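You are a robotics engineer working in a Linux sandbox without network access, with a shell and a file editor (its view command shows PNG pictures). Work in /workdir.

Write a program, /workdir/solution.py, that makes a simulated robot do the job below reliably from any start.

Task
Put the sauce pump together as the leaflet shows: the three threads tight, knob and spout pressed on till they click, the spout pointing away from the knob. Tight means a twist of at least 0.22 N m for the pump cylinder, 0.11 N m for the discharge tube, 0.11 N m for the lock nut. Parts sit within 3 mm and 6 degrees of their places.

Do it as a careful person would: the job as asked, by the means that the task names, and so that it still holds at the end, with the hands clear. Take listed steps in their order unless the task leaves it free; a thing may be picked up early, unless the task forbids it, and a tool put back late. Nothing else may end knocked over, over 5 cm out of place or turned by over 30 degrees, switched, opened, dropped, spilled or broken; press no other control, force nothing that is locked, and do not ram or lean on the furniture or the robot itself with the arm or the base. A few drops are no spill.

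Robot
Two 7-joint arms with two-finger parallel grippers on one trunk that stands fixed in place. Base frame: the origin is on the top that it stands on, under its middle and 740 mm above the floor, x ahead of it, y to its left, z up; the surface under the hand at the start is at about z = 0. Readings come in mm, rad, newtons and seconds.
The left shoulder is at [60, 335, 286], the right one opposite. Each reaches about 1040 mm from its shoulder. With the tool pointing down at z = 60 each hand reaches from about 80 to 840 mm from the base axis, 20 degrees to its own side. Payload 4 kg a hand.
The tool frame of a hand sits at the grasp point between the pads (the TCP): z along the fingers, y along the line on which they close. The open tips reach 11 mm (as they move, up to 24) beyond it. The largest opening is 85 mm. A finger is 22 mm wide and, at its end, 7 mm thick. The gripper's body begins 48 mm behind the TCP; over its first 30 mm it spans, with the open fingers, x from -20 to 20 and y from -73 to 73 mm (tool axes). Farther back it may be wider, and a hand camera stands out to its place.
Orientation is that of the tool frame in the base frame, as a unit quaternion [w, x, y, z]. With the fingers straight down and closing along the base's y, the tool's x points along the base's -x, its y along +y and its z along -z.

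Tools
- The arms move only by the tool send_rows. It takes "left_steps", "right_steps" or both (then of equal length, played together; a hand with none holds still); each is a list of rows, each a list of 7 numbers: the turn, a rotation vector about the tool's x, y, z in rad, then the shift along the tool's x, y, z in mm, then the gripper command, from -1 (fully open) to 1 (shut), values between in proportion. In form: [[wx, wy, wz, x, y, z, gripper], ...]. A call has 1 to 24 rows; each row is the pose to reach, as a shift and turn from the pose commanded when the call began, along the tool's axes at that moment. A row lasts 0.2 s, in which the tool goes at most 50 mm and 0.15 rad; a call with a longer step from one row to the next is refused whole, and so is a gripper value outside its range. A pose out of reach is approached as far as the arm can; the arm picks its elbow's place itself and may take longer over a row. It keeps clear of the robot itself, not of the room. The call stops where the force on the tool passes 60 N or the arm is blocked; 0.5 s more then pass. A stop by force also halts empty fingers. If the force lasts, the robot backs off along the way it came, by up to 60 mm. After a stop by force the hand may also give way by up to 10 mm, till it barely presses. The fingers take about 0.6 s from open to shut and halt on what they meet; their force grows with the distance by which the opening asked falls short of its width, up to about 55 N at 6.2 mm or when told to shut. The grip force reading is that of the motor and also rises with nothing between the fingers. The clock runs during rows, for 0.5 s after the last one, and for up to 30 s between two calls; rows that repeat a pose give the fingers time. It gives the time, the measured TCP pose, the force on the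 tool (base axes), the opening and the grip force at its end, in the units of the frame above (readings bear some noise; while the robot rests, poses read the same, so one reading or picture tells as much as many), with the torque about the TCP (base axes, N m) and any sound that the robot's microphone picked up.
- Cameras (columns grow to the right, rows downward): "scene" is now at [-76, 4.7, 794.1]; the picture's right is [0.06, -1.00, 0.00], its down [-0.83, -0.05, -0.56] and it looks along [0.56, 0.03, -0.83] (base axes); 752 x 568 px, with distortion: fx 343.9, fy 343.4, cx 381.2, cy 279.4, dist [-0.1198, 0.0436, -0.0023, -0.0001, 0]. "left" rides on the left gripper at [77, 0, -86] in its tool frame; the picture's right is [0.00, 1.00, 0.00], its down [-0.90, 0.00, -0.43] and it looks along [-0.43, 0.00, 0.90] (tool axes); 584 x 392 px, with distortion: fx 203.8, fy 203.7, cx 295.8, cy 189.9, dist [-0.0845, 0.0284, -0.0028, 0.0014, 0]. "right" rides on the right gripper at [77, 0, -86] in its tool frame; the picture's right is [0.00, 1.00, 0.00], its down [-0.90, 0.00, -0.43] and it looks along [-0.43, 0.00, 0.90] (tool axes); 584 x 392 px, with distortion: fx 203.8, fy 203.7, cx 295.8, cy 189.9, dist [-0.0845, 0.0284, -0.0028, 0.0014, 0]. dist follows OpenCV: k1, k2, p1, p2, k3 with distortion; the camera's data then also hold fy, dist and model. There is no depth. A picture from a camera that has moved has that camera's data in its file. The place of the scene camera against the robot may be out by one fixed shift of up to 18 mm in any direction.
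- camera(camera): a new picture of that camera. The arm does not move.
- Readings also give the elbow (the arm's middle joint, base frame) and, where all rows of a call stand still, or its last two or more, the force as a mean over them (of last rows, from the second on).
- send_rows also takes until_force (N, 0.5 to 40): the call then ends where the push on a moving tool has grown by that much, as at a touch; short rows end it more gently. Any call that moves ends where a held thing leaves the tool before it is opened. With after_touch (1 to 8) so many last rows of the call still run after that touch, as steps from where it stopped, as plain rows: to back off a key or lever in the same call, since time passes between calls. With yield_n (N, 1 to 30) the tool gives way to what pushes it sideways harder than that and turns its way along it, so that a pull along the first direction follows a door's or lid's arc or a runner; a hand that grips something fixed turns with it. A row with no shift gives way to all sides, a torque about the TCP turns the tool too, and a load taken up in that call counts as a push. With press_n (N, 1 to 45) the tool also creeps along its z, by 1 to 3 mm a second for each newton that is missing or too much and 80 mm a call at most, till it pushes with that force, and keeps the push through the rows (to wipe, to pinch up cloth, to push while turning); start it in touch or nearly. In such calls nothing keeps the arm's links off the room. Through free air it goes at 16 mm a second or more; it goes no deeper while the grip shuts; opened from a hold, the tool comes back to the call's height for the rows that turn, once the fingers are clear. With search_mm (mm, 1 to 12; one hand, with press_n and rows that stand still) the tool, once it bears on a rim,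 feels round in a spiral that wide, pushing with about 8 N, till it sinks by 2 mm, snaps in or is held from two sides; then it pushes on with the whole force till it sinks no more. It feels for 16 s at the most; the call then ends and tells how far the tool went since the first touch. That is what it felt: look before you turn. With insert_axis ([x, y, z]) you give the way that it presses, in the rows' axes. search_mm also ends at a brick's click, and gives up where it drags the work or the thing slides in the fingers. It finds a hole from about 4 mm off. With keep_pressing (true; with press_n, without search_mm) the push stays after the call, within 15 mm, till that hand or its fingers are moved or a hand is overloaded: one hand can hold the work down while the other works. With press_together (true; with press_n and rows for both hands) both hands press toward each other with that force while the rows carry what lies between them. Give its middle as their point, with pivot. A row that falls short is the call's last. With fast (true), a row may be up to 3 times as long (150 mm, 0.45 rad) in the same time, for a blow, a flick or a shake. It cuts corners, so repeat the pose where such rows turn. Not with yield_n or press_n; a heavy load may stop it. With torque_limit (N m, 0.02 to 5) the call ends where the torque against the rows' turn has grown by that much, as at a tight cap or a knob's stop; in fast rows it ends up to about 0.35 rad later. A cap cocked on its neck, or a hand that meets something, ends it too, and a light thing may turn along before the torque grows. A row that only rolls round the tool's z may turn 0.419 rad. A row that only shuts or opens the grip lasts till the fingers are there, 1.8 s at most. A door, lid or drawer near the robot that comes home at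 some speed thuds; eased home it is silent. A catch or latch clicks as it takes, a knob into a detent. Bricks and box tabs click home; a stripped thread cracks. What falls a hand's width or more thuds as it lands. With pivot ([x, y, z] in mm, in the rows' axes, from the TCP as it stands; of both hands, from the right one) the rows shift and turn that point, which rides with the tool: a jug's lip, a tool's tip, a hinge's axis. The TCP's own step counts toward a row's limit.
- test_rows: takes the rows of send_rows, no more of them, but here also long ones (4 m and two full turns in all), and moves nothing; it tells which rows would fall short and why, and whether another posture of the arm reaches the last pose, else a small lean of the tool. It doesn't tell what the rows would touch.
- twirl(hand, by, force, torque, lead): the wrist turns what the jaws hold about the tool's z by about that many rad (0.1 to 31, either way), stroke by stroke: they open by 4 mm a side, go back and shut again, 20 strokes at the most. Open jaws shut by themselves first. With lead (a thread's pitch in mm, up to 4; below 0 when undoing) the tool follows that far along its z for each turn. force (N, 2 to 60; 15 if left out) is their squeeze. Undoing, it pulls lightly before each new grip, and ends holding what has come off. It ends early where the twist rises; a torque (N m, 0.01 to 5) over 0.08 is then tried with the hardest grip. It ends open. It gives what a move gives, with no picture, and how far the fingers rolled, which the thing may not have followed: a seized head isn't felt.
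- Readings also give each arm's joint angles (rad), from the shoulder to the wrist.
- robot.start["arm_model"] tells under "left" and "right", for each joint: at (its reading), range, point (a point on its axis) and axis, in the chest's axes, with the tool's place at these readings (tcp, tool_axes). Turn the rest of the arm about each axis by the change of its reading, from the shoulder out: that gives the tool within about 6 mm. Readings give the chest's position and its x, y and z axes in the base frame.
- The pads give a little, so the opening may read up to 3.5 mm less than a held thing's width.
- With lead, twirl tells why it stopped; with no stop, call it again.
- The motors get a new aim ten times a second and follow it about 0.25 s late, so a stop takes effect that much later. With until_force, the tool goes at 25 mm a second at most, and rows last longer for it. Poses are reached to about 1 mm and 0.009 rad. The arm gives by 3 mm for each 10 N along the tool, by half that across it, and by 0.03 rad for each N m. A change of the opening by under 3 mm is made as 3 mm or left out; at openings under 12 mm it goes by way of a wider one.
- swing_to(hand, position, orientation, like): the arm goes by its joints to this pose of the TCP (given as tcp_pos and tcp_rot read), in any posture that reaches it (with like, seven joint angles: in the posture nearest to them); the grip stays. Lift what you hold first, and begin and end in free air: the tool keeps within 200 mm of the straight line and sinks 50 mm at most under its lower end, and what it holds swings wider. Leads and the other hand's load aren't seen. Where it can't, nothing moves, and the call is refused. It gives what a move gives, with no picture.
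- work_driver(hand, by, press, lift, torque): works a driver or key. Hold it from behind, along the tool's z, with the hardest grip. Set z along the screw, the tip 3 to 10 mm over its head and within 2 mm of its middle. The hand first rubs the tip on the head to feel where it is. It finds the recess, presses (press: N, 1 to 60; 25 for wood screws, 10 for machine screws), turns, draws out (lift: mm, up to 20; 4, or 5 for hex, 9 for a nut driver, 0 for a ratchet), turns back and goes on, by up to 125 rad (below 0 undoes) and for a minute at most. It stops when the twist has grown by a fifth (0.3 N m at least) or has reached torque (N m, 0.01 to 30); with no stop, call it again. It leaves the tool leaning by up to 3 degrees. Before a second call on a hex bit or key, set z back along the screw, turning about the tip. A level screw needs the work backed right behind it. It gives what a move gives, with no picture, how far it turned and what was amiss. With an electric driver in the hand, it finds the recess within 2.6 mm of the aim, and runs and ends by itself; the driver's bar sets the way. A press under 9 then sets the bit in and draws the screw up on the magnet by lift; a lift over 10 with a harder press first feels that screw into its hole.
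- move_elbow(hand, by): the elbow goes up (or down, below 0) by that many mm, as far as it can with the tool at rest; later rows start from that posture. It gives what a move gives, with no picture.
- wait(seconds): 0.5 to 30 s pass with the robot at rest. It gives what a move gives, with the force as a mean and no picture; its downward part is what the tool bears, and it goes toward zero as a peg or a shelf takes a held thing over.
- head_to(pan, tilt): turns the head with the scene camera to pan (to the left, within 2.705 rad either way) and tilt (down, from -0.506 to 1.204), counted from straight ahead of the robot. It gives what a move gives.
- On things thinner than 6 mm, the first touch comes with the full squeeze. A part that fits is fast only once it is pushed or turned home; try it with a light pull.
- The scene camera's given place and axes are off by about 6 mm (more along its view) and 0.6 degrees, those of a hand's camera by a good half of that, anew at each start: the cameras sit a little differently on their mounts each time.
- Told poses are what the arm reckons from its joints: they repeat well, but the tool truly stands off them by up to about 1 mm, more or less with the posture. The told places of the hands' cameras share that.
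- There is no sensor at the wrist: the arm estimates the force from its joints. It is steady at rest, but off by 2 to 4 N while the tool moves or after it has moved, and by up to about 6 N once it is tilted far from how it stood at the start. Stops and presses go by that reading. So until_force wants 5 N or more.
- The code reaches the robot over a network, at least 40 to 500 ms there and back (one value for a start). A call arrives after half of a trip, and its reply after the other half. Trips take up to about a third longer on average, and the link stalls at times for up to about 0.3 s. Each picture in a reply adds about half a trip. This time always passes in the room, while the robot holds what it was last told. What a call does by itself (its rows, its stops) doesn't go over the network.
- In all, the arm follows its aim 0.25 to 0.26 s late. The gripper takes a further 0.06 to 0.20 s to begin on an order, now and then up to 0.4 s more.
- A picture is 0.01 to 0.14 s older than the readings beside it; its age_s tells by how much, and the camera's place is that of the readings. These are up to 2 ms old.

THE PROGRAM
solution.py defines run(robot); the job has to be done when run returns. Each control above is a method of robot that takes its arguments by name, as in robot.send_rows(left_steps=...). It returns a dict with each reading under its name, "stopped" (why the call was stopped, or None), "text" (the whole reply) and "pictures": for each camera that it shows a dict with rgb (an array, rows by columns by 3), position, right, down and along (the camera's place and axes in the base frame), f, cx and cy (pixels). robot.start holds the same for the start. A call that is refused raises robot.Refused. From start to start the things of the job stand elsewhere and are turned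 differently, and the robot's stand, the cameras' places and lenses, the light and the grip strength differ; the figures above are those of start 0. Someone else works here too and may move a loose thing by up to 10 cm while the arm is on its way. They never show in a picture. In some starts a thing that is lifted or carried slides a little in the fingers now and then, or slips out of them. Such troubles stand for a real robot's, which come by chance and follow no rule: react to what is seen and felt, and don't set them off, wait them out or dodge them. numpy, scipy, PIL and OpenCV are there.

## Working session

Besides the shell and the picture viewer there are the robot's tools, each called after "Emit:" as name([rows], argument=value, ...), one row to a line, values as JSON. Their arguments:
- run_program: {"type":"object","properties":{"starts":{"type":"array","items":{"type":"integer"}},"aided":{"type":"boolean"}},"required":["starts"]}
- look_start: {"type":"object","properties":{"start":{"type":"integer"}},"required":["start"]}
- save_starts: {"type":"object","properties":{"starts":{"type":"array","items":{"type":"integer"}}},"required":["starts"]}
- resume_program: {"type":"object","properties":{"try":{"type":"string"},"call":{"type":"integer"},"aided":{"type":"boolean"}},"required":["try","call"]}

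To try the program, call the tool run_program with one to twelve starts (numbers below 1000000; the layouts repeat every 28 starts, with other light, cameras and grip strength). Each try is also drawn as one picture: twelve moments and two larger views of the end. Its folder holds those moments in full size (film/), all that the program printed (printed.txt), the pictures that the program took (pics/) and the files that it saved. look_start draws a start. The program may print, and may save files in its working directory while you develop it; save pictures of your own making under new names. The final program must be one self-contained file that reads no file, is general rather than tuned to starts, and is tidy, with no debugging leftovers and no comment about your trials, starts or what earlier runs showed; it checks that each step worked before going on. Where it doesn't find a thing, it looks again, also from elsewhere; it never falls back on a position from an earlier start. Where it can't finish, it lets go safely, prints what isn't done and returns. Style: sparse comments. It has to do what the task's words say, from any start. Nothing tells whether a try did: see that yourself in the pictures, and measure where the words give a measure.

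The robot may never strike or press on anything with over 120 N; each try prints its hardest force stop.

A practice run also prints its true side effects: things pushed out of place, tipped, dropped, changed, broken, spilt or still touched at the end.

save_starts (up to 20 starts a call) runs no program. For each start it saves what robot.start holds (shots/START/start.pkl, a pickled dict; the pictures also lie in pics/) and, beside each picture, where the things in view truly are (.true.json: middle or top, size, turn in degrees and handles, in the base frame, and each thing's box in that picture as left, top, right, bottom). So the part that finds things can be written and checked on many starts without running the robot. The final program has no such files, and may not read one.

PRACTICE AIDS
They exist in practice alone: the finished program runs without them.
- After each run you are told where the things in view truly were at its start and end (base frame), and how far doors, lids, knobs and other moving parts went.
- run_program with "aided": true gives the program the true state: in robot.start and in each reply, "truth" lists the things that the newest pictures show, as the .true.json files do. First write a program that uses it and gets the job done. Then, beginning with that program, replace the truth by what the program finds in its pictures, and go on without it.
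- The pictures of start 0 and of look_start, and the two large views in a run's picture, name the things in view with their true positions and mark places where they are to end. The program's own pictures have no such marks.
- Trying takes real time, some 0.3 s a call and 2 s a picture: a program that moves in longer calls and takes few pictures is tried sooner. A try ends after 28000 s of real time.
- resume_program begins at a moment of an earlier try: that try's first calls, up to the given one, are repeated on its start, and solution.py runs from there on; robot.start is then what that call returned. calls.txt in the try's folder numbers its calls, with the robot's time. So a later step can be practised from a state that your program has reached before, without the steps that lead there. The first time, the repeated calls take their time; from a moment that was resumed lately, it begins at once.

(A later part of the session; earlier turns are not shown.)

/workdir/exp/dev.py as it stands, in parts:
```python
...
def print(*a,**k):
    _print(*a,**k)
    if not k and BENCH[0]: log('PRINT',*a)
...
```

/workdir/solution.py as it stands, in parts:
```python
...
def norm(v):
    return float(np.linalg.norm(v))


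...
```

Emit:
run_program(starts=[248,249,250,251,252,253,254,255,256,257])

```text
start 248: the program ran to its end; ended at 2126 s after 1141 calls; force stops 0; side effects: none; picture: runs/077_start248/film.png
truly, at the start (base frame, mm): large valve ball middle [370.0, 211.0, 20.0], turned -158.0 degrees; small valve ball middle [396.0, 144.0, 19.0], turned 3.0 degrees; cylinder seal middle [651.0, -28.0, 23.0], turned 135.0 degrees; plunger middle [897.0, -160.0, 10.0], turned -135.0 degrees; bridge plate middle [435.0, 230.0, 24.0], turned 135.0 degrees; guide bush middle [539.0, -155.0, 20.0], turned -158.0 degrees; gauging collar middle [752.0, -108.0, 22.0], turned 135.0 degrees; gauging collar middle [706.0, -154.0, 22.0], turned 135.0 degrees; return spring middle [700.0, 16.0, 37.0], turned -4.0 degrees; spring washer middle [516.0, 106.0, 24.0], turned 135.0 degrees; pump cylinder middle [435.0, -135.0, 26.0], turned -167.0 degrees; discharge tube middle [257.0, 163.0, 23.0], turned 103.0 degrees; lock nut middle [626.0, 101.0, 18.0], turned -141.0 degrees; pump knob middle [353.0, 117.0, 28.0], turned -34.0 degrees; pump spout middle [395.0, -64.0, 17.0], turned 119.0 degrees; sauce pump leaflet middle [256.0, -158.0, 133.0], turned 140.0 degrees
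truly, at the end (base frame, mm): cylinder seal middle [504.0, -25.0, 28.0], turned 86.0 degrees; plunger middle [504.0, -26.0, 134.0], turned 15.0 degrees; bridge plate middle [487.0, -10.0, 119.0], turned 132.0 degrees; guide bush middle [503.0, -27.0, 124.0], turned -156.0 degrees; gauging collar middle [504.0, -27.0, 146.0], turned -179.0 degrees; gauging collar middle [504.0, -26.0, 136.0], turned -176.0 degrees; return spring middle [504.0, -27.0, 176.0], turned -12.0 degrees; spring washer middle [503.0, -26.0, 203.0], turned 155.0 degrees; pump cylinder middle [504.0, -26.0, 73.0], turned 37.0 degrees; discharge tube middle [462.0, 20.0, 94.0], turned -103.0 degrees; lock nut middle [462.0, 20.0, 127.0], turned -152.0 degrees; pump knob middle [504.0, -26.0, 224.0], turned -82.0 degrees; pump spout middle [442.0, 40.0, 171.0], turned 134.0 degrees
The pump is put together.

start 249: the program ran to its end; ended at 1848 s after 1075 calls; force stops 0; side effects: none; picture: runs/077_start249/film.png
truly, at the start (base frame, mm): large valve ball middle [620.0, -50.0, 20.0], turned 147.0 degrees; small valve ball middle [426.0, -71.0, 19.0], turned 50.0 degrees; cylinder seal middle [686.0, -63.0, 23.0], turned 135.0 degrees; plunger middle [710.0, 20.0, 96.0], turned -75.0 degrees; bridge plate middle [470.0, 195.0, 24.0], turned 135.0 degrees; guide bush middle [723.0, -235.0, 20.0], turned -59.0 degrees; gauging collar middle [787.0, -143.0, 22.0], turned 135.0 degrees; gauging collar middle [741.0, -189.0, 22.0], turned 135.0 degrees; return spring middle [625.0, 108.0, 37.0], turned 27.0 degrees; spring washer middle [552.0, 71.0, 24.0], turned 135.0 degrees; pump cylinder middle [476.0, -118.0, 32.0], turned 120.0 degrees; discharge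 tube middle [424.0, 41.0, 25.0], turned -161.0 degrees; lock nut middle [574.0, 171.0, 14.0], turned -159.0 degrees; pump knob middle [620.0, 41.0, 28.0], turned -86.0 degrees; pump spout middle [343.0, 131.0, 21.0], turned -59.0 degrees; sauce pump leaflet middle [421.0, -307.0, 133.0], turned 140.0 degrees
truly, at the end (base frame, mm): cylinder seal middle [539.0, -61.0, 28.0], turned 149.0 degrees; plunger middle [540.0, -61.0, 134.0], turned -122.0 degrees; bridge plate middle [523.0, -44.0, 119.0], turned 134.0 degrees; guide bush middle [540.0, -61.0, 124.0], turned -39.0 degrees; gauging collar middle [540.0, -61.0, 146.0], turned -160.0 degrees; gauging collar middle [540.0, -61.0, 136.0], turned -171.0 degrees; return spring middle [540.0, -61.0, 176.0], turned 57.0 degrees; spring washer middle [540.0, -61.0, 203.0], turned 111.0 degrees; pump cylinder middle [539.0, -61.0, 73.0], turned 113.0 degrees; discharge tube middle [497.0, -16.0, 94.0], turned 123.0 degrees; lock nut middle [497.0, -16.0, 127.0], turned 153.0 degrees; pump knob middle [540.0, -61.0, 224.0], turned -87.0 degrees; pump spout middle [478.0, 4.0, 171.0], turned 133.0 degrees; sauce pump leaflet middle [421.0, -307.0, 133.0], turned 140.0 degrees
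The pump is put together.

start 250: the program ran to its end; ended at 1788 s after 1077 calls; force stops 0; side effects: none; picture: runs/077_start250/film.png
truly, at the start (base frame, mm): large valve ball middle [579.0, -285.0, 20.0], turned 11.0 degrees; small valve ball middle [628.0, 48.0, 19.0], turned -137.0 degrees; cylinder seal middle [671.0, -99.0, 23.0], turned 135.0 degrees; plunger middle [640.0, -13.0, 96.0], turned 120.0 degrees; bridge plate middle [455.0, 159.0, 24.0], turned 135.0 degrees; guide bush middle [762.0, -82.0, 20.0], turned -6.0 degrees; gauging collar middle [772.0, -179.0, 22.0], turned 135.0 degrees; gauging collar middle [726.0, -225.0, 22.0], turned 135.0 degrees; return spring middle [627.0, -164.0, 37.0], turned 99.0 degrees; spring washer middle [536.0, 36.0, 24.0], turned 135.0 degrees; pump cylinder middle [571.0, 93.0, 33.0], turned -161.0 degrees; discharge tube middle [281.0, -25.0, 13.0], turned -179.0 degrees; lock nut middle [331.0, 105.0, 18.0], turned 54.0 degrees; pump knob middle [275.0, 35.0, 28.0], turned -25.0 degrees; pump spout middle [463.0, -179.0, 16.0], turned 95.0 degrees; sauce pump leaflet middle [232.0, -210.0, 133.0], turned 138.0 degrees
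truly, at the end (base frame, mm): cylinder seal middle [524.0, -95.0, 28.0], turned 149.0 degrees; plunger middle [522.0, -95.0, 134.0], turned 75.0 degrees; bridge plate middle [506.0, -79.0, 119.0], turned 135.0 degrees; guide bush middle [523.0, -95.0, 124.0], turned 39.0 degrees; gauging collar middle [522.0, -95.0, 146.0], turned 127.0 degrees; gauging collar middle [523.0, -95.0, 136.0], turned 111.0 degrees; return spring middle [523.0, -95.0, 176.0], turned 123.0 degrees; spring washer middle [522.0, -95.0, 203.0], turned 137.0 degrees; pump cylinder middle [523.0, -95.0, 73.0], turned 124.0 degrees; discharge tube middle [479.0, -52.0, 94.0], turned -93.0 degrees; lock nut middle [479.0, -52.0, 127.0], turned 44.0 degrees; pump knob middle [522.0, -95.0, 224.0], turned -31.0 degrees; pump spout middle [459.0, -32.0, 171.0], turned 136.0 degrees
The pump is put together.

start 251: the program ran to its end; ended at 2051 s after 1210 calls; force stops 0; side effects: none; picture: runs/077_start251/film.png
truly, at the start (base frame, mm): large valve ball middle [336.0, 243.0, 20.0], turned -86.0 degrees; small valve ball middle [411.0, -28.0, 19.0], turned 13.0 degrees; cylinder seal middle [615.0, 7.0, 23.0], turned 135.0 degrees; plunger middle [591.0, -238.0, 96.0], turned -94.0 degrees; bridge plate middle [400.0, 265.0, 24.0], turned 135.0 degrees; guide bush middle [780.0, 35.0, 8.0], turned 52.0 degrees; gauging collar middle [716.0, -73.0, 22.0], turned 135.0 degrees; gauging collar middle [670.0, -119.0, 22.0], turned 135.0 degrees; return spring middle [549.0, -12.0, 37.0], turned 160.0 degrees; spring washer middle [481.0, 141.0, 24.0], turned 135.0 degrees; pump cylinder middle [510.0, -97.0, 33.0], turned -113.0 degrees; discharge tube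 middle [255.0, 121.0, 25.0], turned -35.0 degrees; lock nut middle [332.0, 169.0, 18.0], turned 79.0 degrees; pump knob middle [339.0, 40.0, 28.0], turned -155.0 degrees; pump spout middle [192.0, 197.0, 15.0], turned 58.0 degrees; sauce pump leaflet middle [298.0, -206.0, 133.0], turned 150.0 degrees
truly, at the end (base frame, mm): cylinder seal middle [471.0, 2.0, 28.0], turned 115.0 degrees; plunger middle [470.0, 2.0, 134.0], turned -55.0 degrees; bridge plate middle [454.0, 20.0, 119.0], turned 131.0 degrees; guide bush middle [470.0, 2.0, 124.0], turned -147.0 degrees; gauging collar middle [470.0, 2.0, 146.0], turned -178.0 degrees; gauging collar middle [470.0, 2.0, 136.0], turned 166.0 degrees; return spring middle [471.0, 2.0, 176.0], turned -156.0 degrees; spring washer middle [470.0, 3.0, 203.0], turned 128.0 degrees; pump cylinder middle [470.0, 2.0, 73.0], turned -13.0 degrees; discharge tube middle [428.0, 48.0, 94.0], turned 165.0 degrees; lock nut middle [428.0, 48.0, 127.0], turned 46.0 degrees; pump knob middle [470.0, 2.0, 224.0], turned 158.0 degrees; pump spout middle [410.0, 69.0, 171.0], turned 131.0 degrees
cylinder: the cylinder slipped from the fingers
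guide bush: the guide bush slipped from the fingers
The pump is put together.

start 252: the program ran to its end; ended at 2043 s after 1090 calls; force stops 0; side effects: none; picture: runs/077_start252/film.png
truly, at the start (base frame, mm): large valve ball middle [496.0, 169.0, 20.0], turned 116.0 degrees; small valve ball middle [296.0, -35.0, 7.0], turned -10.0 degrees; cylinder seal middle [651.0, -28.0, 23.0], turned 135.0 degrees; plunger middle [651.0, -170.0, 96.0], turned -152.0 degrees; bridge plate middle [435.0, 230.0, 24.0], turned 135.0 degrees; guide bush middle [648.0, 74.0, 20.0], turned 134.0 degrees; gauging collar middle [752.0, -108.0, 22.0], turned 135.0 degrees; gauging collar middle [706.0, -154.0, 22.0], turned 135.0 degrees; return spring middle [538.0, -168.0, 37.0], turned 109.0 degrees; spring washer middle [516.0, 106.0, 24.0], turned 135.0 degrees; pump cylinder middle [588.0, -62.0, 33.0], turned -71.0 degrees; discharge tube middle [624.0, -96.0, 25.0], turned -75.0 degrees; lock nut middle [332.0, 59.0, 18.0], turned -134.0 degrees; pump knob middle [347.0, 165.0, 28.0], turned -57.0 degrees; pump spout middle [243.0, 91.0, 20.0], turned 24.0 degrees; sauce pump leaflet middle [354.0, -260.0, 133.0], turned 131.0 degrees
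truly, at the end (base frame, mm): cylinder seal middle [504.0, -28.0, 28.0], turned 55.0 degrees; plunger middle [504.0, -28.0, 134.0], turned -155.0 degrees; bridge plate middle [489.0, -10.0, 119.0], turned 133.0 degrees; guide bush middle [505.0, -28.0, 124.0], turned 109.0 degrees; gauging collar middle [504.0, -28.0, 146.0], turned 104.0 degrees; gauging collar middle [504.0, -28.0, 136.0], turned 132.0 degrees; return spring middle [506.0, -27.0, 176.0], turned 155.0 degrees; spring washer middle [504.0, -28.0, 203.0], turned 169.0 degrees; pump cylinder middle [504.0, -29.0, 73.0], turned -118.0 degrees; discharge tube middle [462.0, 17.0, 94.0], turned -38.0 degrees; lock nut middle [462.0, 17.0, 127.0], turned 152.0 degrees; pump knob middle [504.0, -28.0, 224.0], turned -59.0 degrees; pump spout middle [443.0, 38.0, 171.0], turned 133.0 degrees; sauce pump leaflet middle [354.0, -260.0, 133.0], turned 131.0 degrees
bridge plate: the bridge plate slipped from the fingers
The pump is put together.

start 253: the program ran to its end; ended at 2234 s after 1168 calls; force stops 0; side effects: none; picture: runs/077_start253/film.png
truly, at the start (base frame, mm): large valve ball middle [807.0, -57.0, 8.0], turned 0.0 degrees; small valve ball middle [480.0, 141.0, 19.0], turned 83.0 degrees; cylinder seal middle [651.0, -28.0, 23.0], turned 135.0 degrees; plunger middle [481.0, -112.0, 96.0], turned 40.0 degrees; bridge plate middle [435.0, 230.0, 24.0], turned 135.0 degrees; guide bush middle [725.0, -27.0, 20.0], turned -178.0 degrees; gauging collar middle [752.0, -108.0, 22.0], turned 135.0 degrees; gauging collar middle [706.0, -154.0, 22.0], turned 135.0 degrees; return spring middle [599.0, 176.0, 8.0], turned -32.0 degrees; spring washer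 middle [516.0, 106.0, 24.0], turned 135.0 degrees; pump cylinder middle [608.0, -253.0, 33.0], turned 12.0 degrees; discharge tube middle [243.0, 118.0, 23.0], turned -159.0 degrees; lock nut middle [416.0, 162.0, 18.0], turned -143.0 degrees; pump knob middle [401.0, -30.0, 28.0], turned -44.0 degrees; pump spout middle [360.0, 39.0, 21.0], turned 179.0 degrees; sauce pump leaflet middle [239.0, -150.0, 133.0], turned 136.0 degrees
truly, at the end (base frame, mm): cylinder seal middle [504.0, -26.0, 28.0], turned 146.0 degrees; plunger middle [503.0, -25.0, 134.0], turned 59.0 degrees; bridge plate middle [488.0, -8.0, 119.0], turned 132.0 degrees; guide bush middle [503.0, -25.0, 124.0], turned 159.0 degrees; gauging collar middle [503.0, -25.0, 146.0], turned -177.0 degrees; gauging collar middle [503.0, -24.0, 136.0], turned -173.0 degrees; return spring middle [504.0, -24.0, 176.0], turned -68.0 degrees; spring washer middle [504.0, -25.0, 203.0], turned 171.0 degrees; pump cylinder middle [503.0, -26.0, 73.0], turned 120.0 degrees; discharge tube middle [461.0, 20.0, 94.0], turned -105.0 degrees; lock nut middle [461.0, 20.0, 127.0], turned -176.0 degrees; pump knob middle [503.0, -25.0, 224.0], turned -68.0 degrees; pump spout middle [443.0, 41.0, 171.0], turned 132.0 degrees
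The pump is put together.

start 254: the program ran to its end; ended at 1904 s after 1056 calls; force stops 0; side effects: none; picture: runs/077_start254/film.png
truly, at the start (base frame, mm): large valve ball middle [736.0, -27.0, 20.0], turned 143.0 degrees; small valve ball middle [543.0, 24.0, 19.0], turned -35.0 degrees; cylinder seal middle [686.0, -63.0, 23.0], turned 135.0 degrees; plunger middle [698.0, -222.0, 96.0], turned -24.0 degrees; bridge plate middle [470.0, 195.0, 24.0], turned 135.0 degrees; guide bush middle [511.0, -128.0, 20.0], turned 60.0 degrees; gauging collar middle [787.0, -143.0, 22.0], turned 135.0 degrees; gauging collar middle [741.0, -189.0, 22.0], turned 135.0 degrees; return spring middle [602.0, 77.0, 37.0], turned 137.0 degrees; spring washer middle [552.0, 71.0, 24.0], turned 135.0 degrees; pump cylinder middle [626.0, -135.0, 33.0], turned -157.0 degrees; discharge tube middle [379.0, -93.0, 13.0], turned 24.0 degrees; lock nut middle [634.0, 33.0, 18.0], turned 141.0 degrees; pump knob middle [394.0, 139.0, 28.0], turned 116.0 degrees; pump spout middle [548.0, 150.0, 21.0], turned 46.0 degrees; sauce pump leaflet middle [310.0, -211.0, 133.0], turned 141.0 degrees
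truly, at the end (base frame, mm): cylinder seal middle [537.0, -58.0, 28.0], turned -152.0 degrees; plunger middle [537.0, -59.0, 134.0], turned -25.0 degrees; bridge plate middle [521.0, -42.0, 119.0], turned 135.0 degrees; guide bush middle [536.0, -60.0, 124.0], turned 58.0 degrees; gauging collar middle [536.0, -60.0, 146.0], turned -161.0 degrees; gauging collar middle [536.0, -60.0, 136.0], turned -174.0 degrees; return spring middle [538.0, -60.0, 176.0], turned 162.0 degrees; spring washer middle [537.0, -60.0, 203.0], turned 136.0 degrees; pump cylinder middle [537.0, -59.0, 73.0], turned -86.0 degrees; discharge tube middle [494.0, -15.0, 94.0], turned 97.0 degrees; lock nut middle [494.0, -15.0, 127.0], turned 152.0 degrees; pump knob middle [537.0, -59.0, 224.0], turned 78.0 degrees; pump spout middle [474.0, 5.0, 171.0], turned 135.0 degrees; sauce pump leaflet middle [310.0, -211.0, 133.0], turned 141.0 degrees
The pump is put together.

start 255: the program ran to its end; ended at 2192 s after 1064 calls; force stops 0; side effects: none; picture: runs/077_start255/film.png
truly, at the start (base frame, mm): large valve ball middle [353.0, 149.0, 20.0], turned -157.0 degrees; small valve ball middle [474.0, -95.0, 19.0], turned -147.0 degrees; cylinder seal middle [651.0, -28.0, 23.0], turned 135.0 degrees; plunger middle [768.0, -51.0, 96.0], turned -170.0 degrees; bridge plate middle [435.0, 230.0, 24.0], turned 135.0 degrees; guide bush middle [603.0, 50.0, 20.0], turned 79.0 degrees; gauging collar middle [752.0, -108.0, 22.0], turned 135.0 degrees; gauging collar middle [706.0, -154.0, 22.0], turned 135.0 degrees; return spring middle [534.0, 138.0, 37.0], turned 49.0 degrees; spring washer middle [516.0, 106.0, 24.0], turned 135.0 degrees; pump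 cylinder middle [586.0, -82.0, 33.0], turned 157.0 degrees; discharge tube middle [514.0, -193.0, 18.0], turned -165.0 degrees; lock nut middle [466.0, 118.0, 18.0], turned 46.0 degrees; pump knob middle [379.0, -18.0, 28.0], turned -53.0 degrees; pump spout middle [537.0, 73.0, 23.0], turned 43.0 degrees; sauce pump leaflet middle [305.0, -218.0, 133.0], turned 129.0 degrees
truly, at the end (base frame, mm): cylinder seal middle [500.0, -27.0, 28.0], turned 86.0 degrees; plunger middle [500.0, -28.0, 134.0], turned 140.0 degrees; bridge plate middle [483.0, -10.0, 119.0], turned 131.0 degrees; guide bush middle [500.0, -28.0, 124.0], turned 84.0 degrees; gauging collar middle [500.0, -28.0, 146.0], turned 108.0 degrees; gauging collar middle [501.0, -28.0, 136.0], turned 132.0 degrees; return spring middle [500.0, -28.0, 176.0], turned 67.0 degrees; spring washer middle [501.0, -28.0, 203.0], turned 156.0 degrees; pump cylinder middle [501.0, -28.0, 73.0], turned 114.0 degrees; discharge tube middle [459.0, 18.0, 94.0], turned -149.0 degrees; lock nut middle [459.0, 18.0, 127.0], turned -35.0 degrees; pump knob middle [500.0, -28.0, 224.0], turned -79.0 degrees; pump spout middle [440.0, 39.0, 171.0], turned 133.0 degrees; sauce pump leaflet middle [305.0, -218.0, 133.0], turned 129.0 degrees
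The pump is put together.

start 256: the program ran to its end; ended at 2599 s after 1433 calls; force stops 0; side effects: none; picture: runs/077_start256/film.png
truly, at the start (base frame, mm): large valve ball middle [612.0, 84.0, 20.0], turned 103.0 degrees; small valve ball middle [644.0, 33.0, 19.0], turned 103.0 degrees; cylinder seal middle [615.0, 7.0, 23.0], turned 135.0 degrees; plunger middle [713.0, 7.0, 96.0], turned -75.0 degrees; bridge plate middle [399.0, 265.0, 24.0], turned 135.0 degrees; guide bush middle [514.0, -187.0, 13.0], turned -70.0 degrees; gauging collar middle [716.0, -73.0, 22.0], turned 135.0 degrees; gauging collar middle [670.0, -119.0, 22.0], turned 135.0 degrees; return spring middle [402.0, 118.0, 37.0], turned 72.0 degrees; spring washer middle [481.0, 142.0, 24.0], turned 135.0 degrees; pump cylinder middle [436.0, -91.0, 32.0], turned -26.0 degrees; discharge tube middle [263.0, 94.0, 23.0], turned -93.0 degrees; lock nut middle [346.0, 175.0, 18.0], turned -103.0 degrees; pump knob middle [356.0, 1.0, 28.0], turned 65.0 degrees; pump spout middle [223.0, 178.0, 20.0], turned -44.0 degrees; sauce pump leaflet middle [277.0, -184.0, 133.0], turned 141.0 degrees
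truly, at the end (base frame, mm): cylinder seal middle [461.0, 7.0, 28.0], turned 144.0 degrees; bridge plate middle [447.0, 25.0, 119.0], turned 132.0 degrees; guide bush middle [462.0, 8.0, 124.0], turned -66.0 degrees; gauging collar middle [462.0, 8.0, 146.0], turned 178.0 degrees; gauging collar middle [462.0, 7.0, 136.0], turned 99.0 degrees; return spring middle [462.0, 6.0, 176.0], turned 85.0 degrees; spring washer middle [462.0, 8.0, 203.0], turned 150.0 degrees; pump cylinder middle [461.0, 7.0, 73.0], turned -18.0 degrees; discharge tube middle [422.0, 54.0, 94.0], turned -60.0 degrees; lock nut middle [422.0, 54.0, 127.0], turned -112.0 degrees; pump knob middle [462.0, 7.0, 224.0], turned -29.0 degrees; pump spout middle [403.0, 76.0, 171.0], turned 131.0 degrees
blue ball: the fingers missed the blue ball
guide bush: the guide bush would not go down to its seat
guide bush: the guide bush would not go down to its seat
guide bush: the guide bush would not go down to its seat
guide bush: the guide bush would not go down to its seat
The pump is put together.

start 257: the program ran to its end; ended at 2043 s after 1093 calls; force stops 0; side effects: none; picture: runs/077_start257/film.png
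truly, at the start (base frame, mm): large valve ball middle [624.0, 62.0, 20.0], turned -106.0 degrees; small valve ball middle [581.0, -10.0, 19.0], turned -102.0 degrees; cylinder seal middle [651.0, -28.0, 23.0], turned 135.0 degrees; plunger middle [598.0, 106.0, 96.0], turned -83.0 degrees; bridge plate middle [435.0, 230.0, 24.0], turned 135.0 degrees; guide bush middle [537.0, 174.0, 20.0], turned -161.0 degrees; gauging collar middle [752.0, -108.0, 22.0], turned 135.0 degrees; gauging collar middle [706.0, -154.0, 22.0], turned 135.0 degrees; return spring middle [444.0, -142.0, 8.0], turned 149.0 degrees; spring washer middle [516.0, 106.0, 24.0], turned 135.0 degrees; pump cylinder middle [554.0, -66.0, 33.0], turned 139.0 degrees; discharge tube middle [370.0, 137.0, 25.0], turned 118.0 degrees; lock nut middle [346.0, 21.0, 18.0], turned -26.0 degrees; pump knob middle [323.0, 84.0, 28.0], turned -54.0 degrees; pump spout middle [286.0, 181.0, 20.0], turned -72.0 degrees; sauce pump leaflet middle [275.0, -158.0, 133.0], turned 131.0 degrees
truly, at the end (base frame, mm): cylinder seal middle [504.0, -31.0, 28.0], turned -179.0 degrees; plunger middle [504.0, -32.0, 134.0], turned -83.0 degrees; bridge plate middle [486.0, -15.0, 119.0], turned 135.0 degrees; guide bush middle [504.0, -32.0, 124.0], turned -160.0 degrees; gauging collar middle [504.0, -32.0, 146.0], turned -170.0 degrees; gauging collar middle [504.0, -32.0, 136.0], turned 156.0 degrees; return spring middle [505.0, -31.0, 176.0], turned 4.0 degrees; spring washer middle [504.0, -32.0, 203.0], turned 92.0 degrees; pump cylinder middle [504.0, -31.0, 73.0], turned -153.0 degrees; discharge tube middle [460.0, 13.0, 94.0], turned -82.0 degrees; lock nut middle [460.0, 13.0, 127.0], turned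 -45.0 degrees; pump knob middle [504.0, -32.0, 224.0], turned -101.0 degrees; pump spout middle [440.0, 33.0, 171.0], turned 135.0 degrees
lock nut: the lock nut slipped from the fingers
The pump is put together.
```

```bash
cd /workdir && cmp solution.py solution_077.py && cmp solution.py runs/077_start256/solution.py && python3 - <<'EOF'
import numpy as np, cv2
# true end positions as reported by the run: cylinder, tube, plate (+yaw), bush, spring, washer, knob, spout (+yaw)
R={248:((504,-26),(462,20),(487,-10,132),(503,-27),(504,-27),(503,-26),(504,-26),(442,40,134)),
249:((539,-61),(497,-16),(523,-44,134),(540,-61),(540,-61),(540,-61),(540,-61),(478,4,133)),
250:((523,-95),(479,-52),(506,-79,135),(523,-95),(523,-95),(522,-95),(522,-95),(459,-32,136)),
251:((470,2),(428,48),(454,20,131),(470,2),(471,2),(470,3),(470,2),(410,69,131)),
252:((504,-29),(462,17),(489,-10,133),(505,-28),(506,-27),(504,-28),(504,-28),(443,38,133)),
253:((503,-26),(461,20),(488,-8,132),(503,-25),(504,-24),(504,-25),(503,-25),(443,41,132)),
254:((537,-59),(494,-15),(521,-42,135),(536,-60),(538,-60),(537,-60),(537,-59),(474,5,135)),
255:((501,-28),(459,18),(483,-10,131),(500,-28),(500,-28),(501,-28),(500,-28),(440,39,133)),
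256:((461,7),(422,54),(447,25,132),(462,8),(462,6),(462,8),(462,7),(403,76,131)),
257:((504,-31),(460,13),(486,-15,135),(504,-32),(505,-31),(504,-32),(504,-32),(440,33,135))}
for k,(c,t,p,*rod,sp) in R.items():
    c,t=np.array(c,float),np.array(t,float); d=(t-c)/np.linalg.norm(t-c); a=np.degrees(np.arctan2(d[1],d[0]))
    print(k,'plate off %.1f mm %.1f deg'%(np.linalg.norm(p[:2]-(c+24*d)),p[2]-a),'rod parts max %.1f mm'%max(np.linalg.norm(r-c) for r in rod),'spout %.1f deg'%(sp[2]-a))
ims=[cv2.resize(cv2.imread(f'runs/077_start{k}/film.png')[600:,:640],(480,300)) for k in R]
cv2.imwrite('v/end077.png',np.vstack([np.hstack((ims+[ims[0]*0]*2)[j:j+4]) for j in (0,4,8)]))
EOF
cat runs/077_start2*/printed.txt | sort | uniq -c
```

```text
248 plate off 1.9 mm -0.4 deg rod parts max 1.4 mm spout 1.6 deg
249 plate off 0.7 mm 1.0 deg rod parts max 1.0 mm spout -0.0 deg
250 plate off 0.8 mm -0.7 deg rod parts max 1.0 mm spout 0.3 deg
251 plate off 0.3 mm -1.4 deg rod parts max 1.0 mm spout -1.4 deg
252 plate off 1.7 mm 0.6 deg rod parts max 2.8 mm spout 0.6 deg
253 plate off 1.2 mm -0.4 deg rod parts max 2.2 mm spout -0.4 deg
254 plate off 0.8 mm 0.7 deg rod parts max 1.4 mm spout 0.7 deg
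255 plate off 1.8 mm -1.4 deg rod parts max 1.0 mm spout 0.6 deg
256 plate off 1.4 mm 2.3 deg rod parts max 1.4 mm spout 1.3 deg
257 plate off 1.4 mm 0.0 deg rod parts max 1.0 mm spout 0.0 deg
     10 The pump is put together.
      1 blue ball: the fingers missed the blue ball
      1 bridge plate: the bridge plate slipped from the fingers
      1 cylinder: the cylinder slipped from the fingers
      1 guide bush: the guide bush slipped from the fingers
      4 guide bush: the guide bush would not go down to its seat
      1 lock nut: the lock nut slipped from the fingers
```

View /workdir/runs/077_start256/film.png

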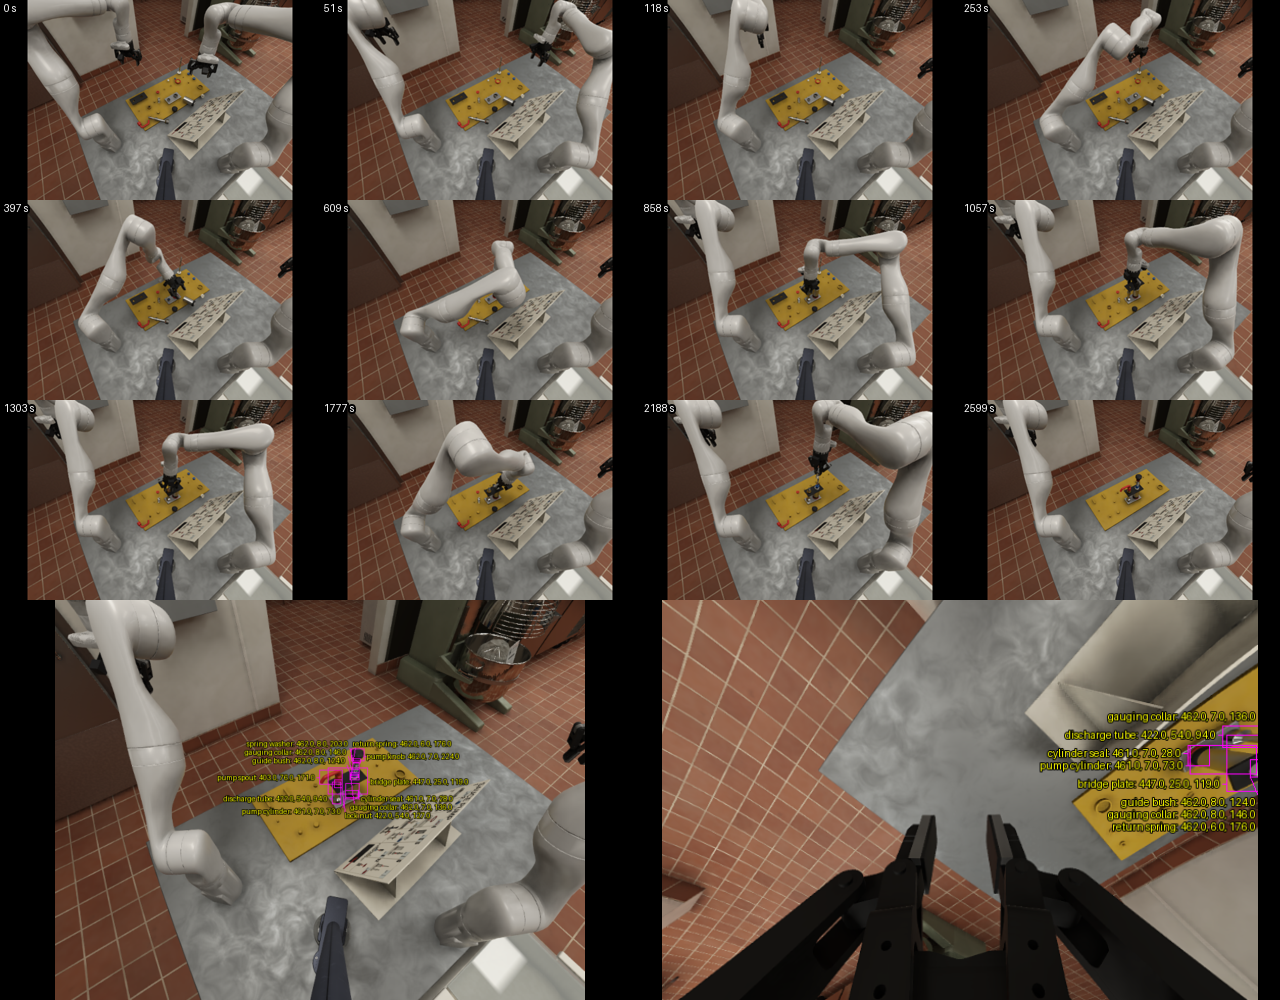

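View /workdir/v/end077.png

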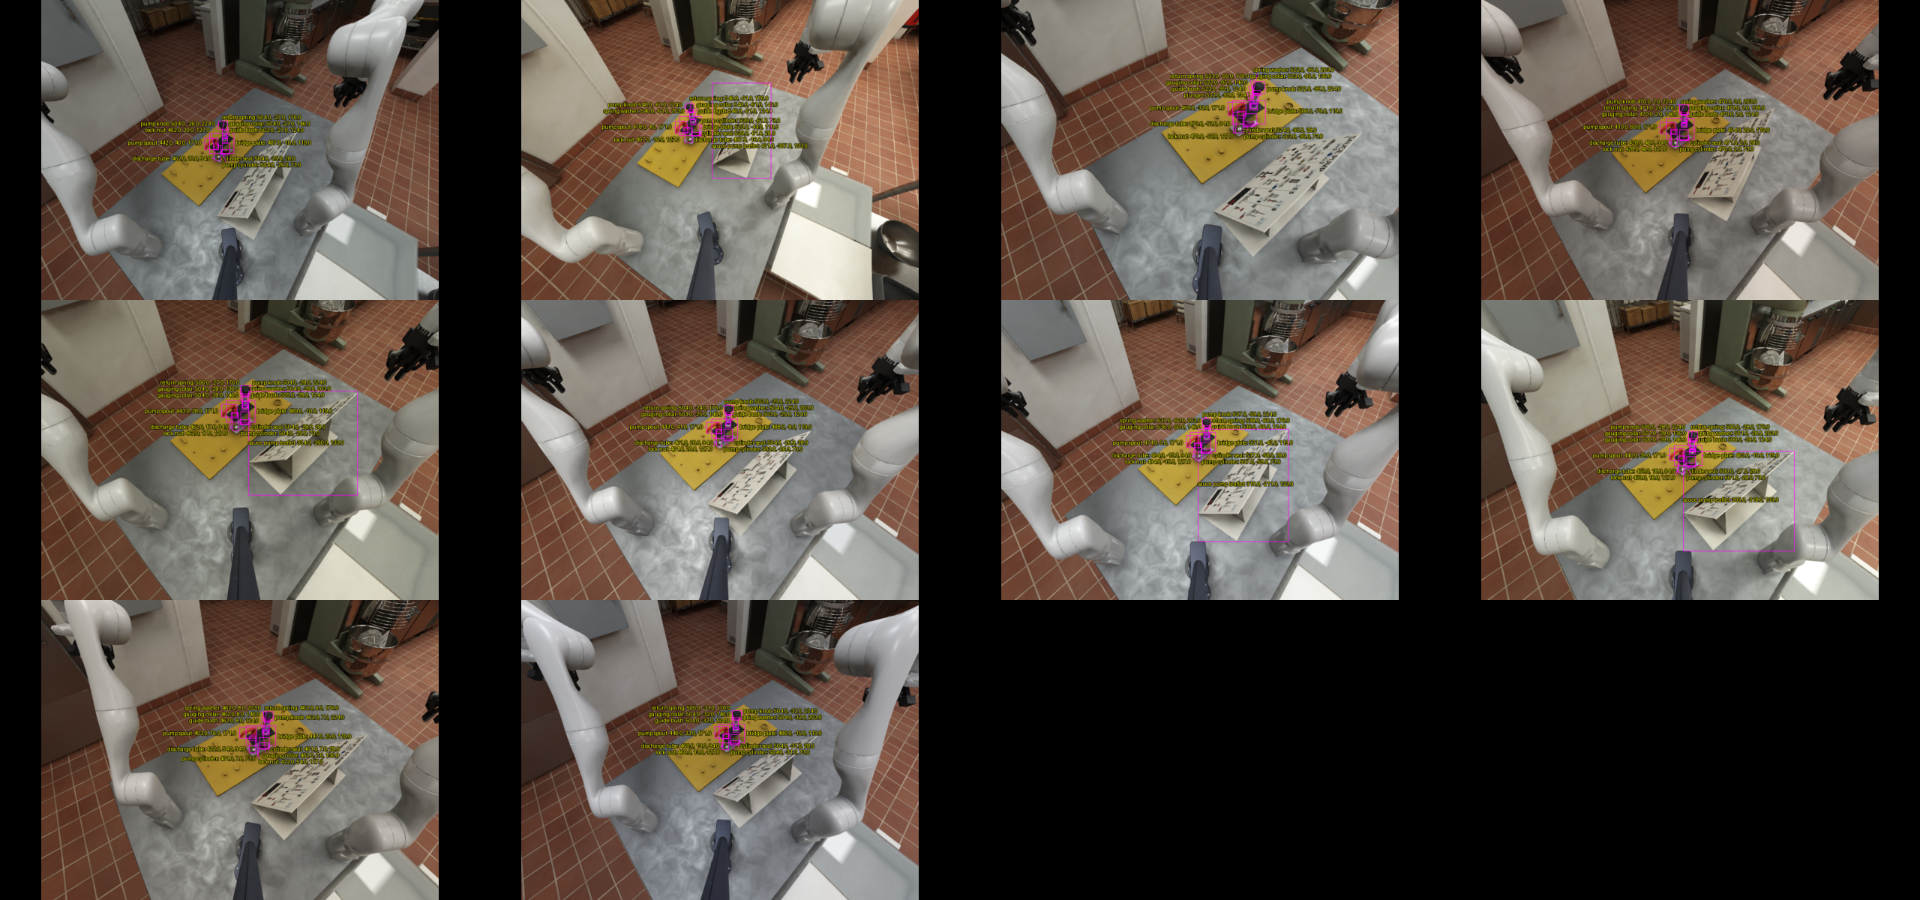

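```bash
cd /workdir && grep -n "^import\|^from" solution.py; echo; grep -n "#" solution.py | cut -c1-170; echo; grep -n -i "truth\|pickle\|imwrite\|debug\|trial\|open(" solution.py; grep -n "print(" solution.py; cmp solution.py runs/077_start248/solution.py && echo "same as tested"
```

```text
2:import copy
3:import re
4:from collections import Counter, deque, namedtuple
5:from contextlib import suppress
6:from functools import cached_property
8:import cv2
9:import numpy as np
10:from scipy.spatial.transform import Rotation

87:        self.low[3] = 0.2  # a straight elbow is kept out of all plans
1635:DEPTH_TRUST = 0.3  # a single camera tells distance poorly
1717:            self.mistaken += [(part, part.centre)] * int(hover(part, part.T, self.board) > 10)  # it may be a reflection
1783:        if arm.q[5] < 0:  # a wrist that is bent the other way is best righted while the hand is empty
1907:            self.failures[key] -= 0.7  # a grip that is needed again and again gives way to others
2024:# needed: the least twist. press: the push that keeps the pump still. more: steps turned on once it feels tight.
2027:NUT_THREAD = Thread(1.5, 6, 0.11, 0.0, 0)  # under a push the fingers would slide down and drag the plate
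2085:        near = (0.4, 0.08) if any(arm.part for arm in self.arms.values()) else (1.0, 0.02)  # a held part hides much
2091:        if self.plate.seat is not None:  # it may have swung about the tube
2148:            if 3.5 < sunk <= needed:  # it may have moved in the fingers
2564:                if troubles and isinstance(troubles[-1], Missing) and name in self.handled:  # it may have fallen into place

2573:                print(f"{name}: {trouble}")
2585:                print(trouble)
2596:        print(f"All steps are done, but {'; '.join(bench.unsure)}." if bench.unsure else "The pump is put together.")
2598:        print(f"Stopped: {trouble}. Not done: {', '.join(step[0] for step in steps)}.")
same as tested
```

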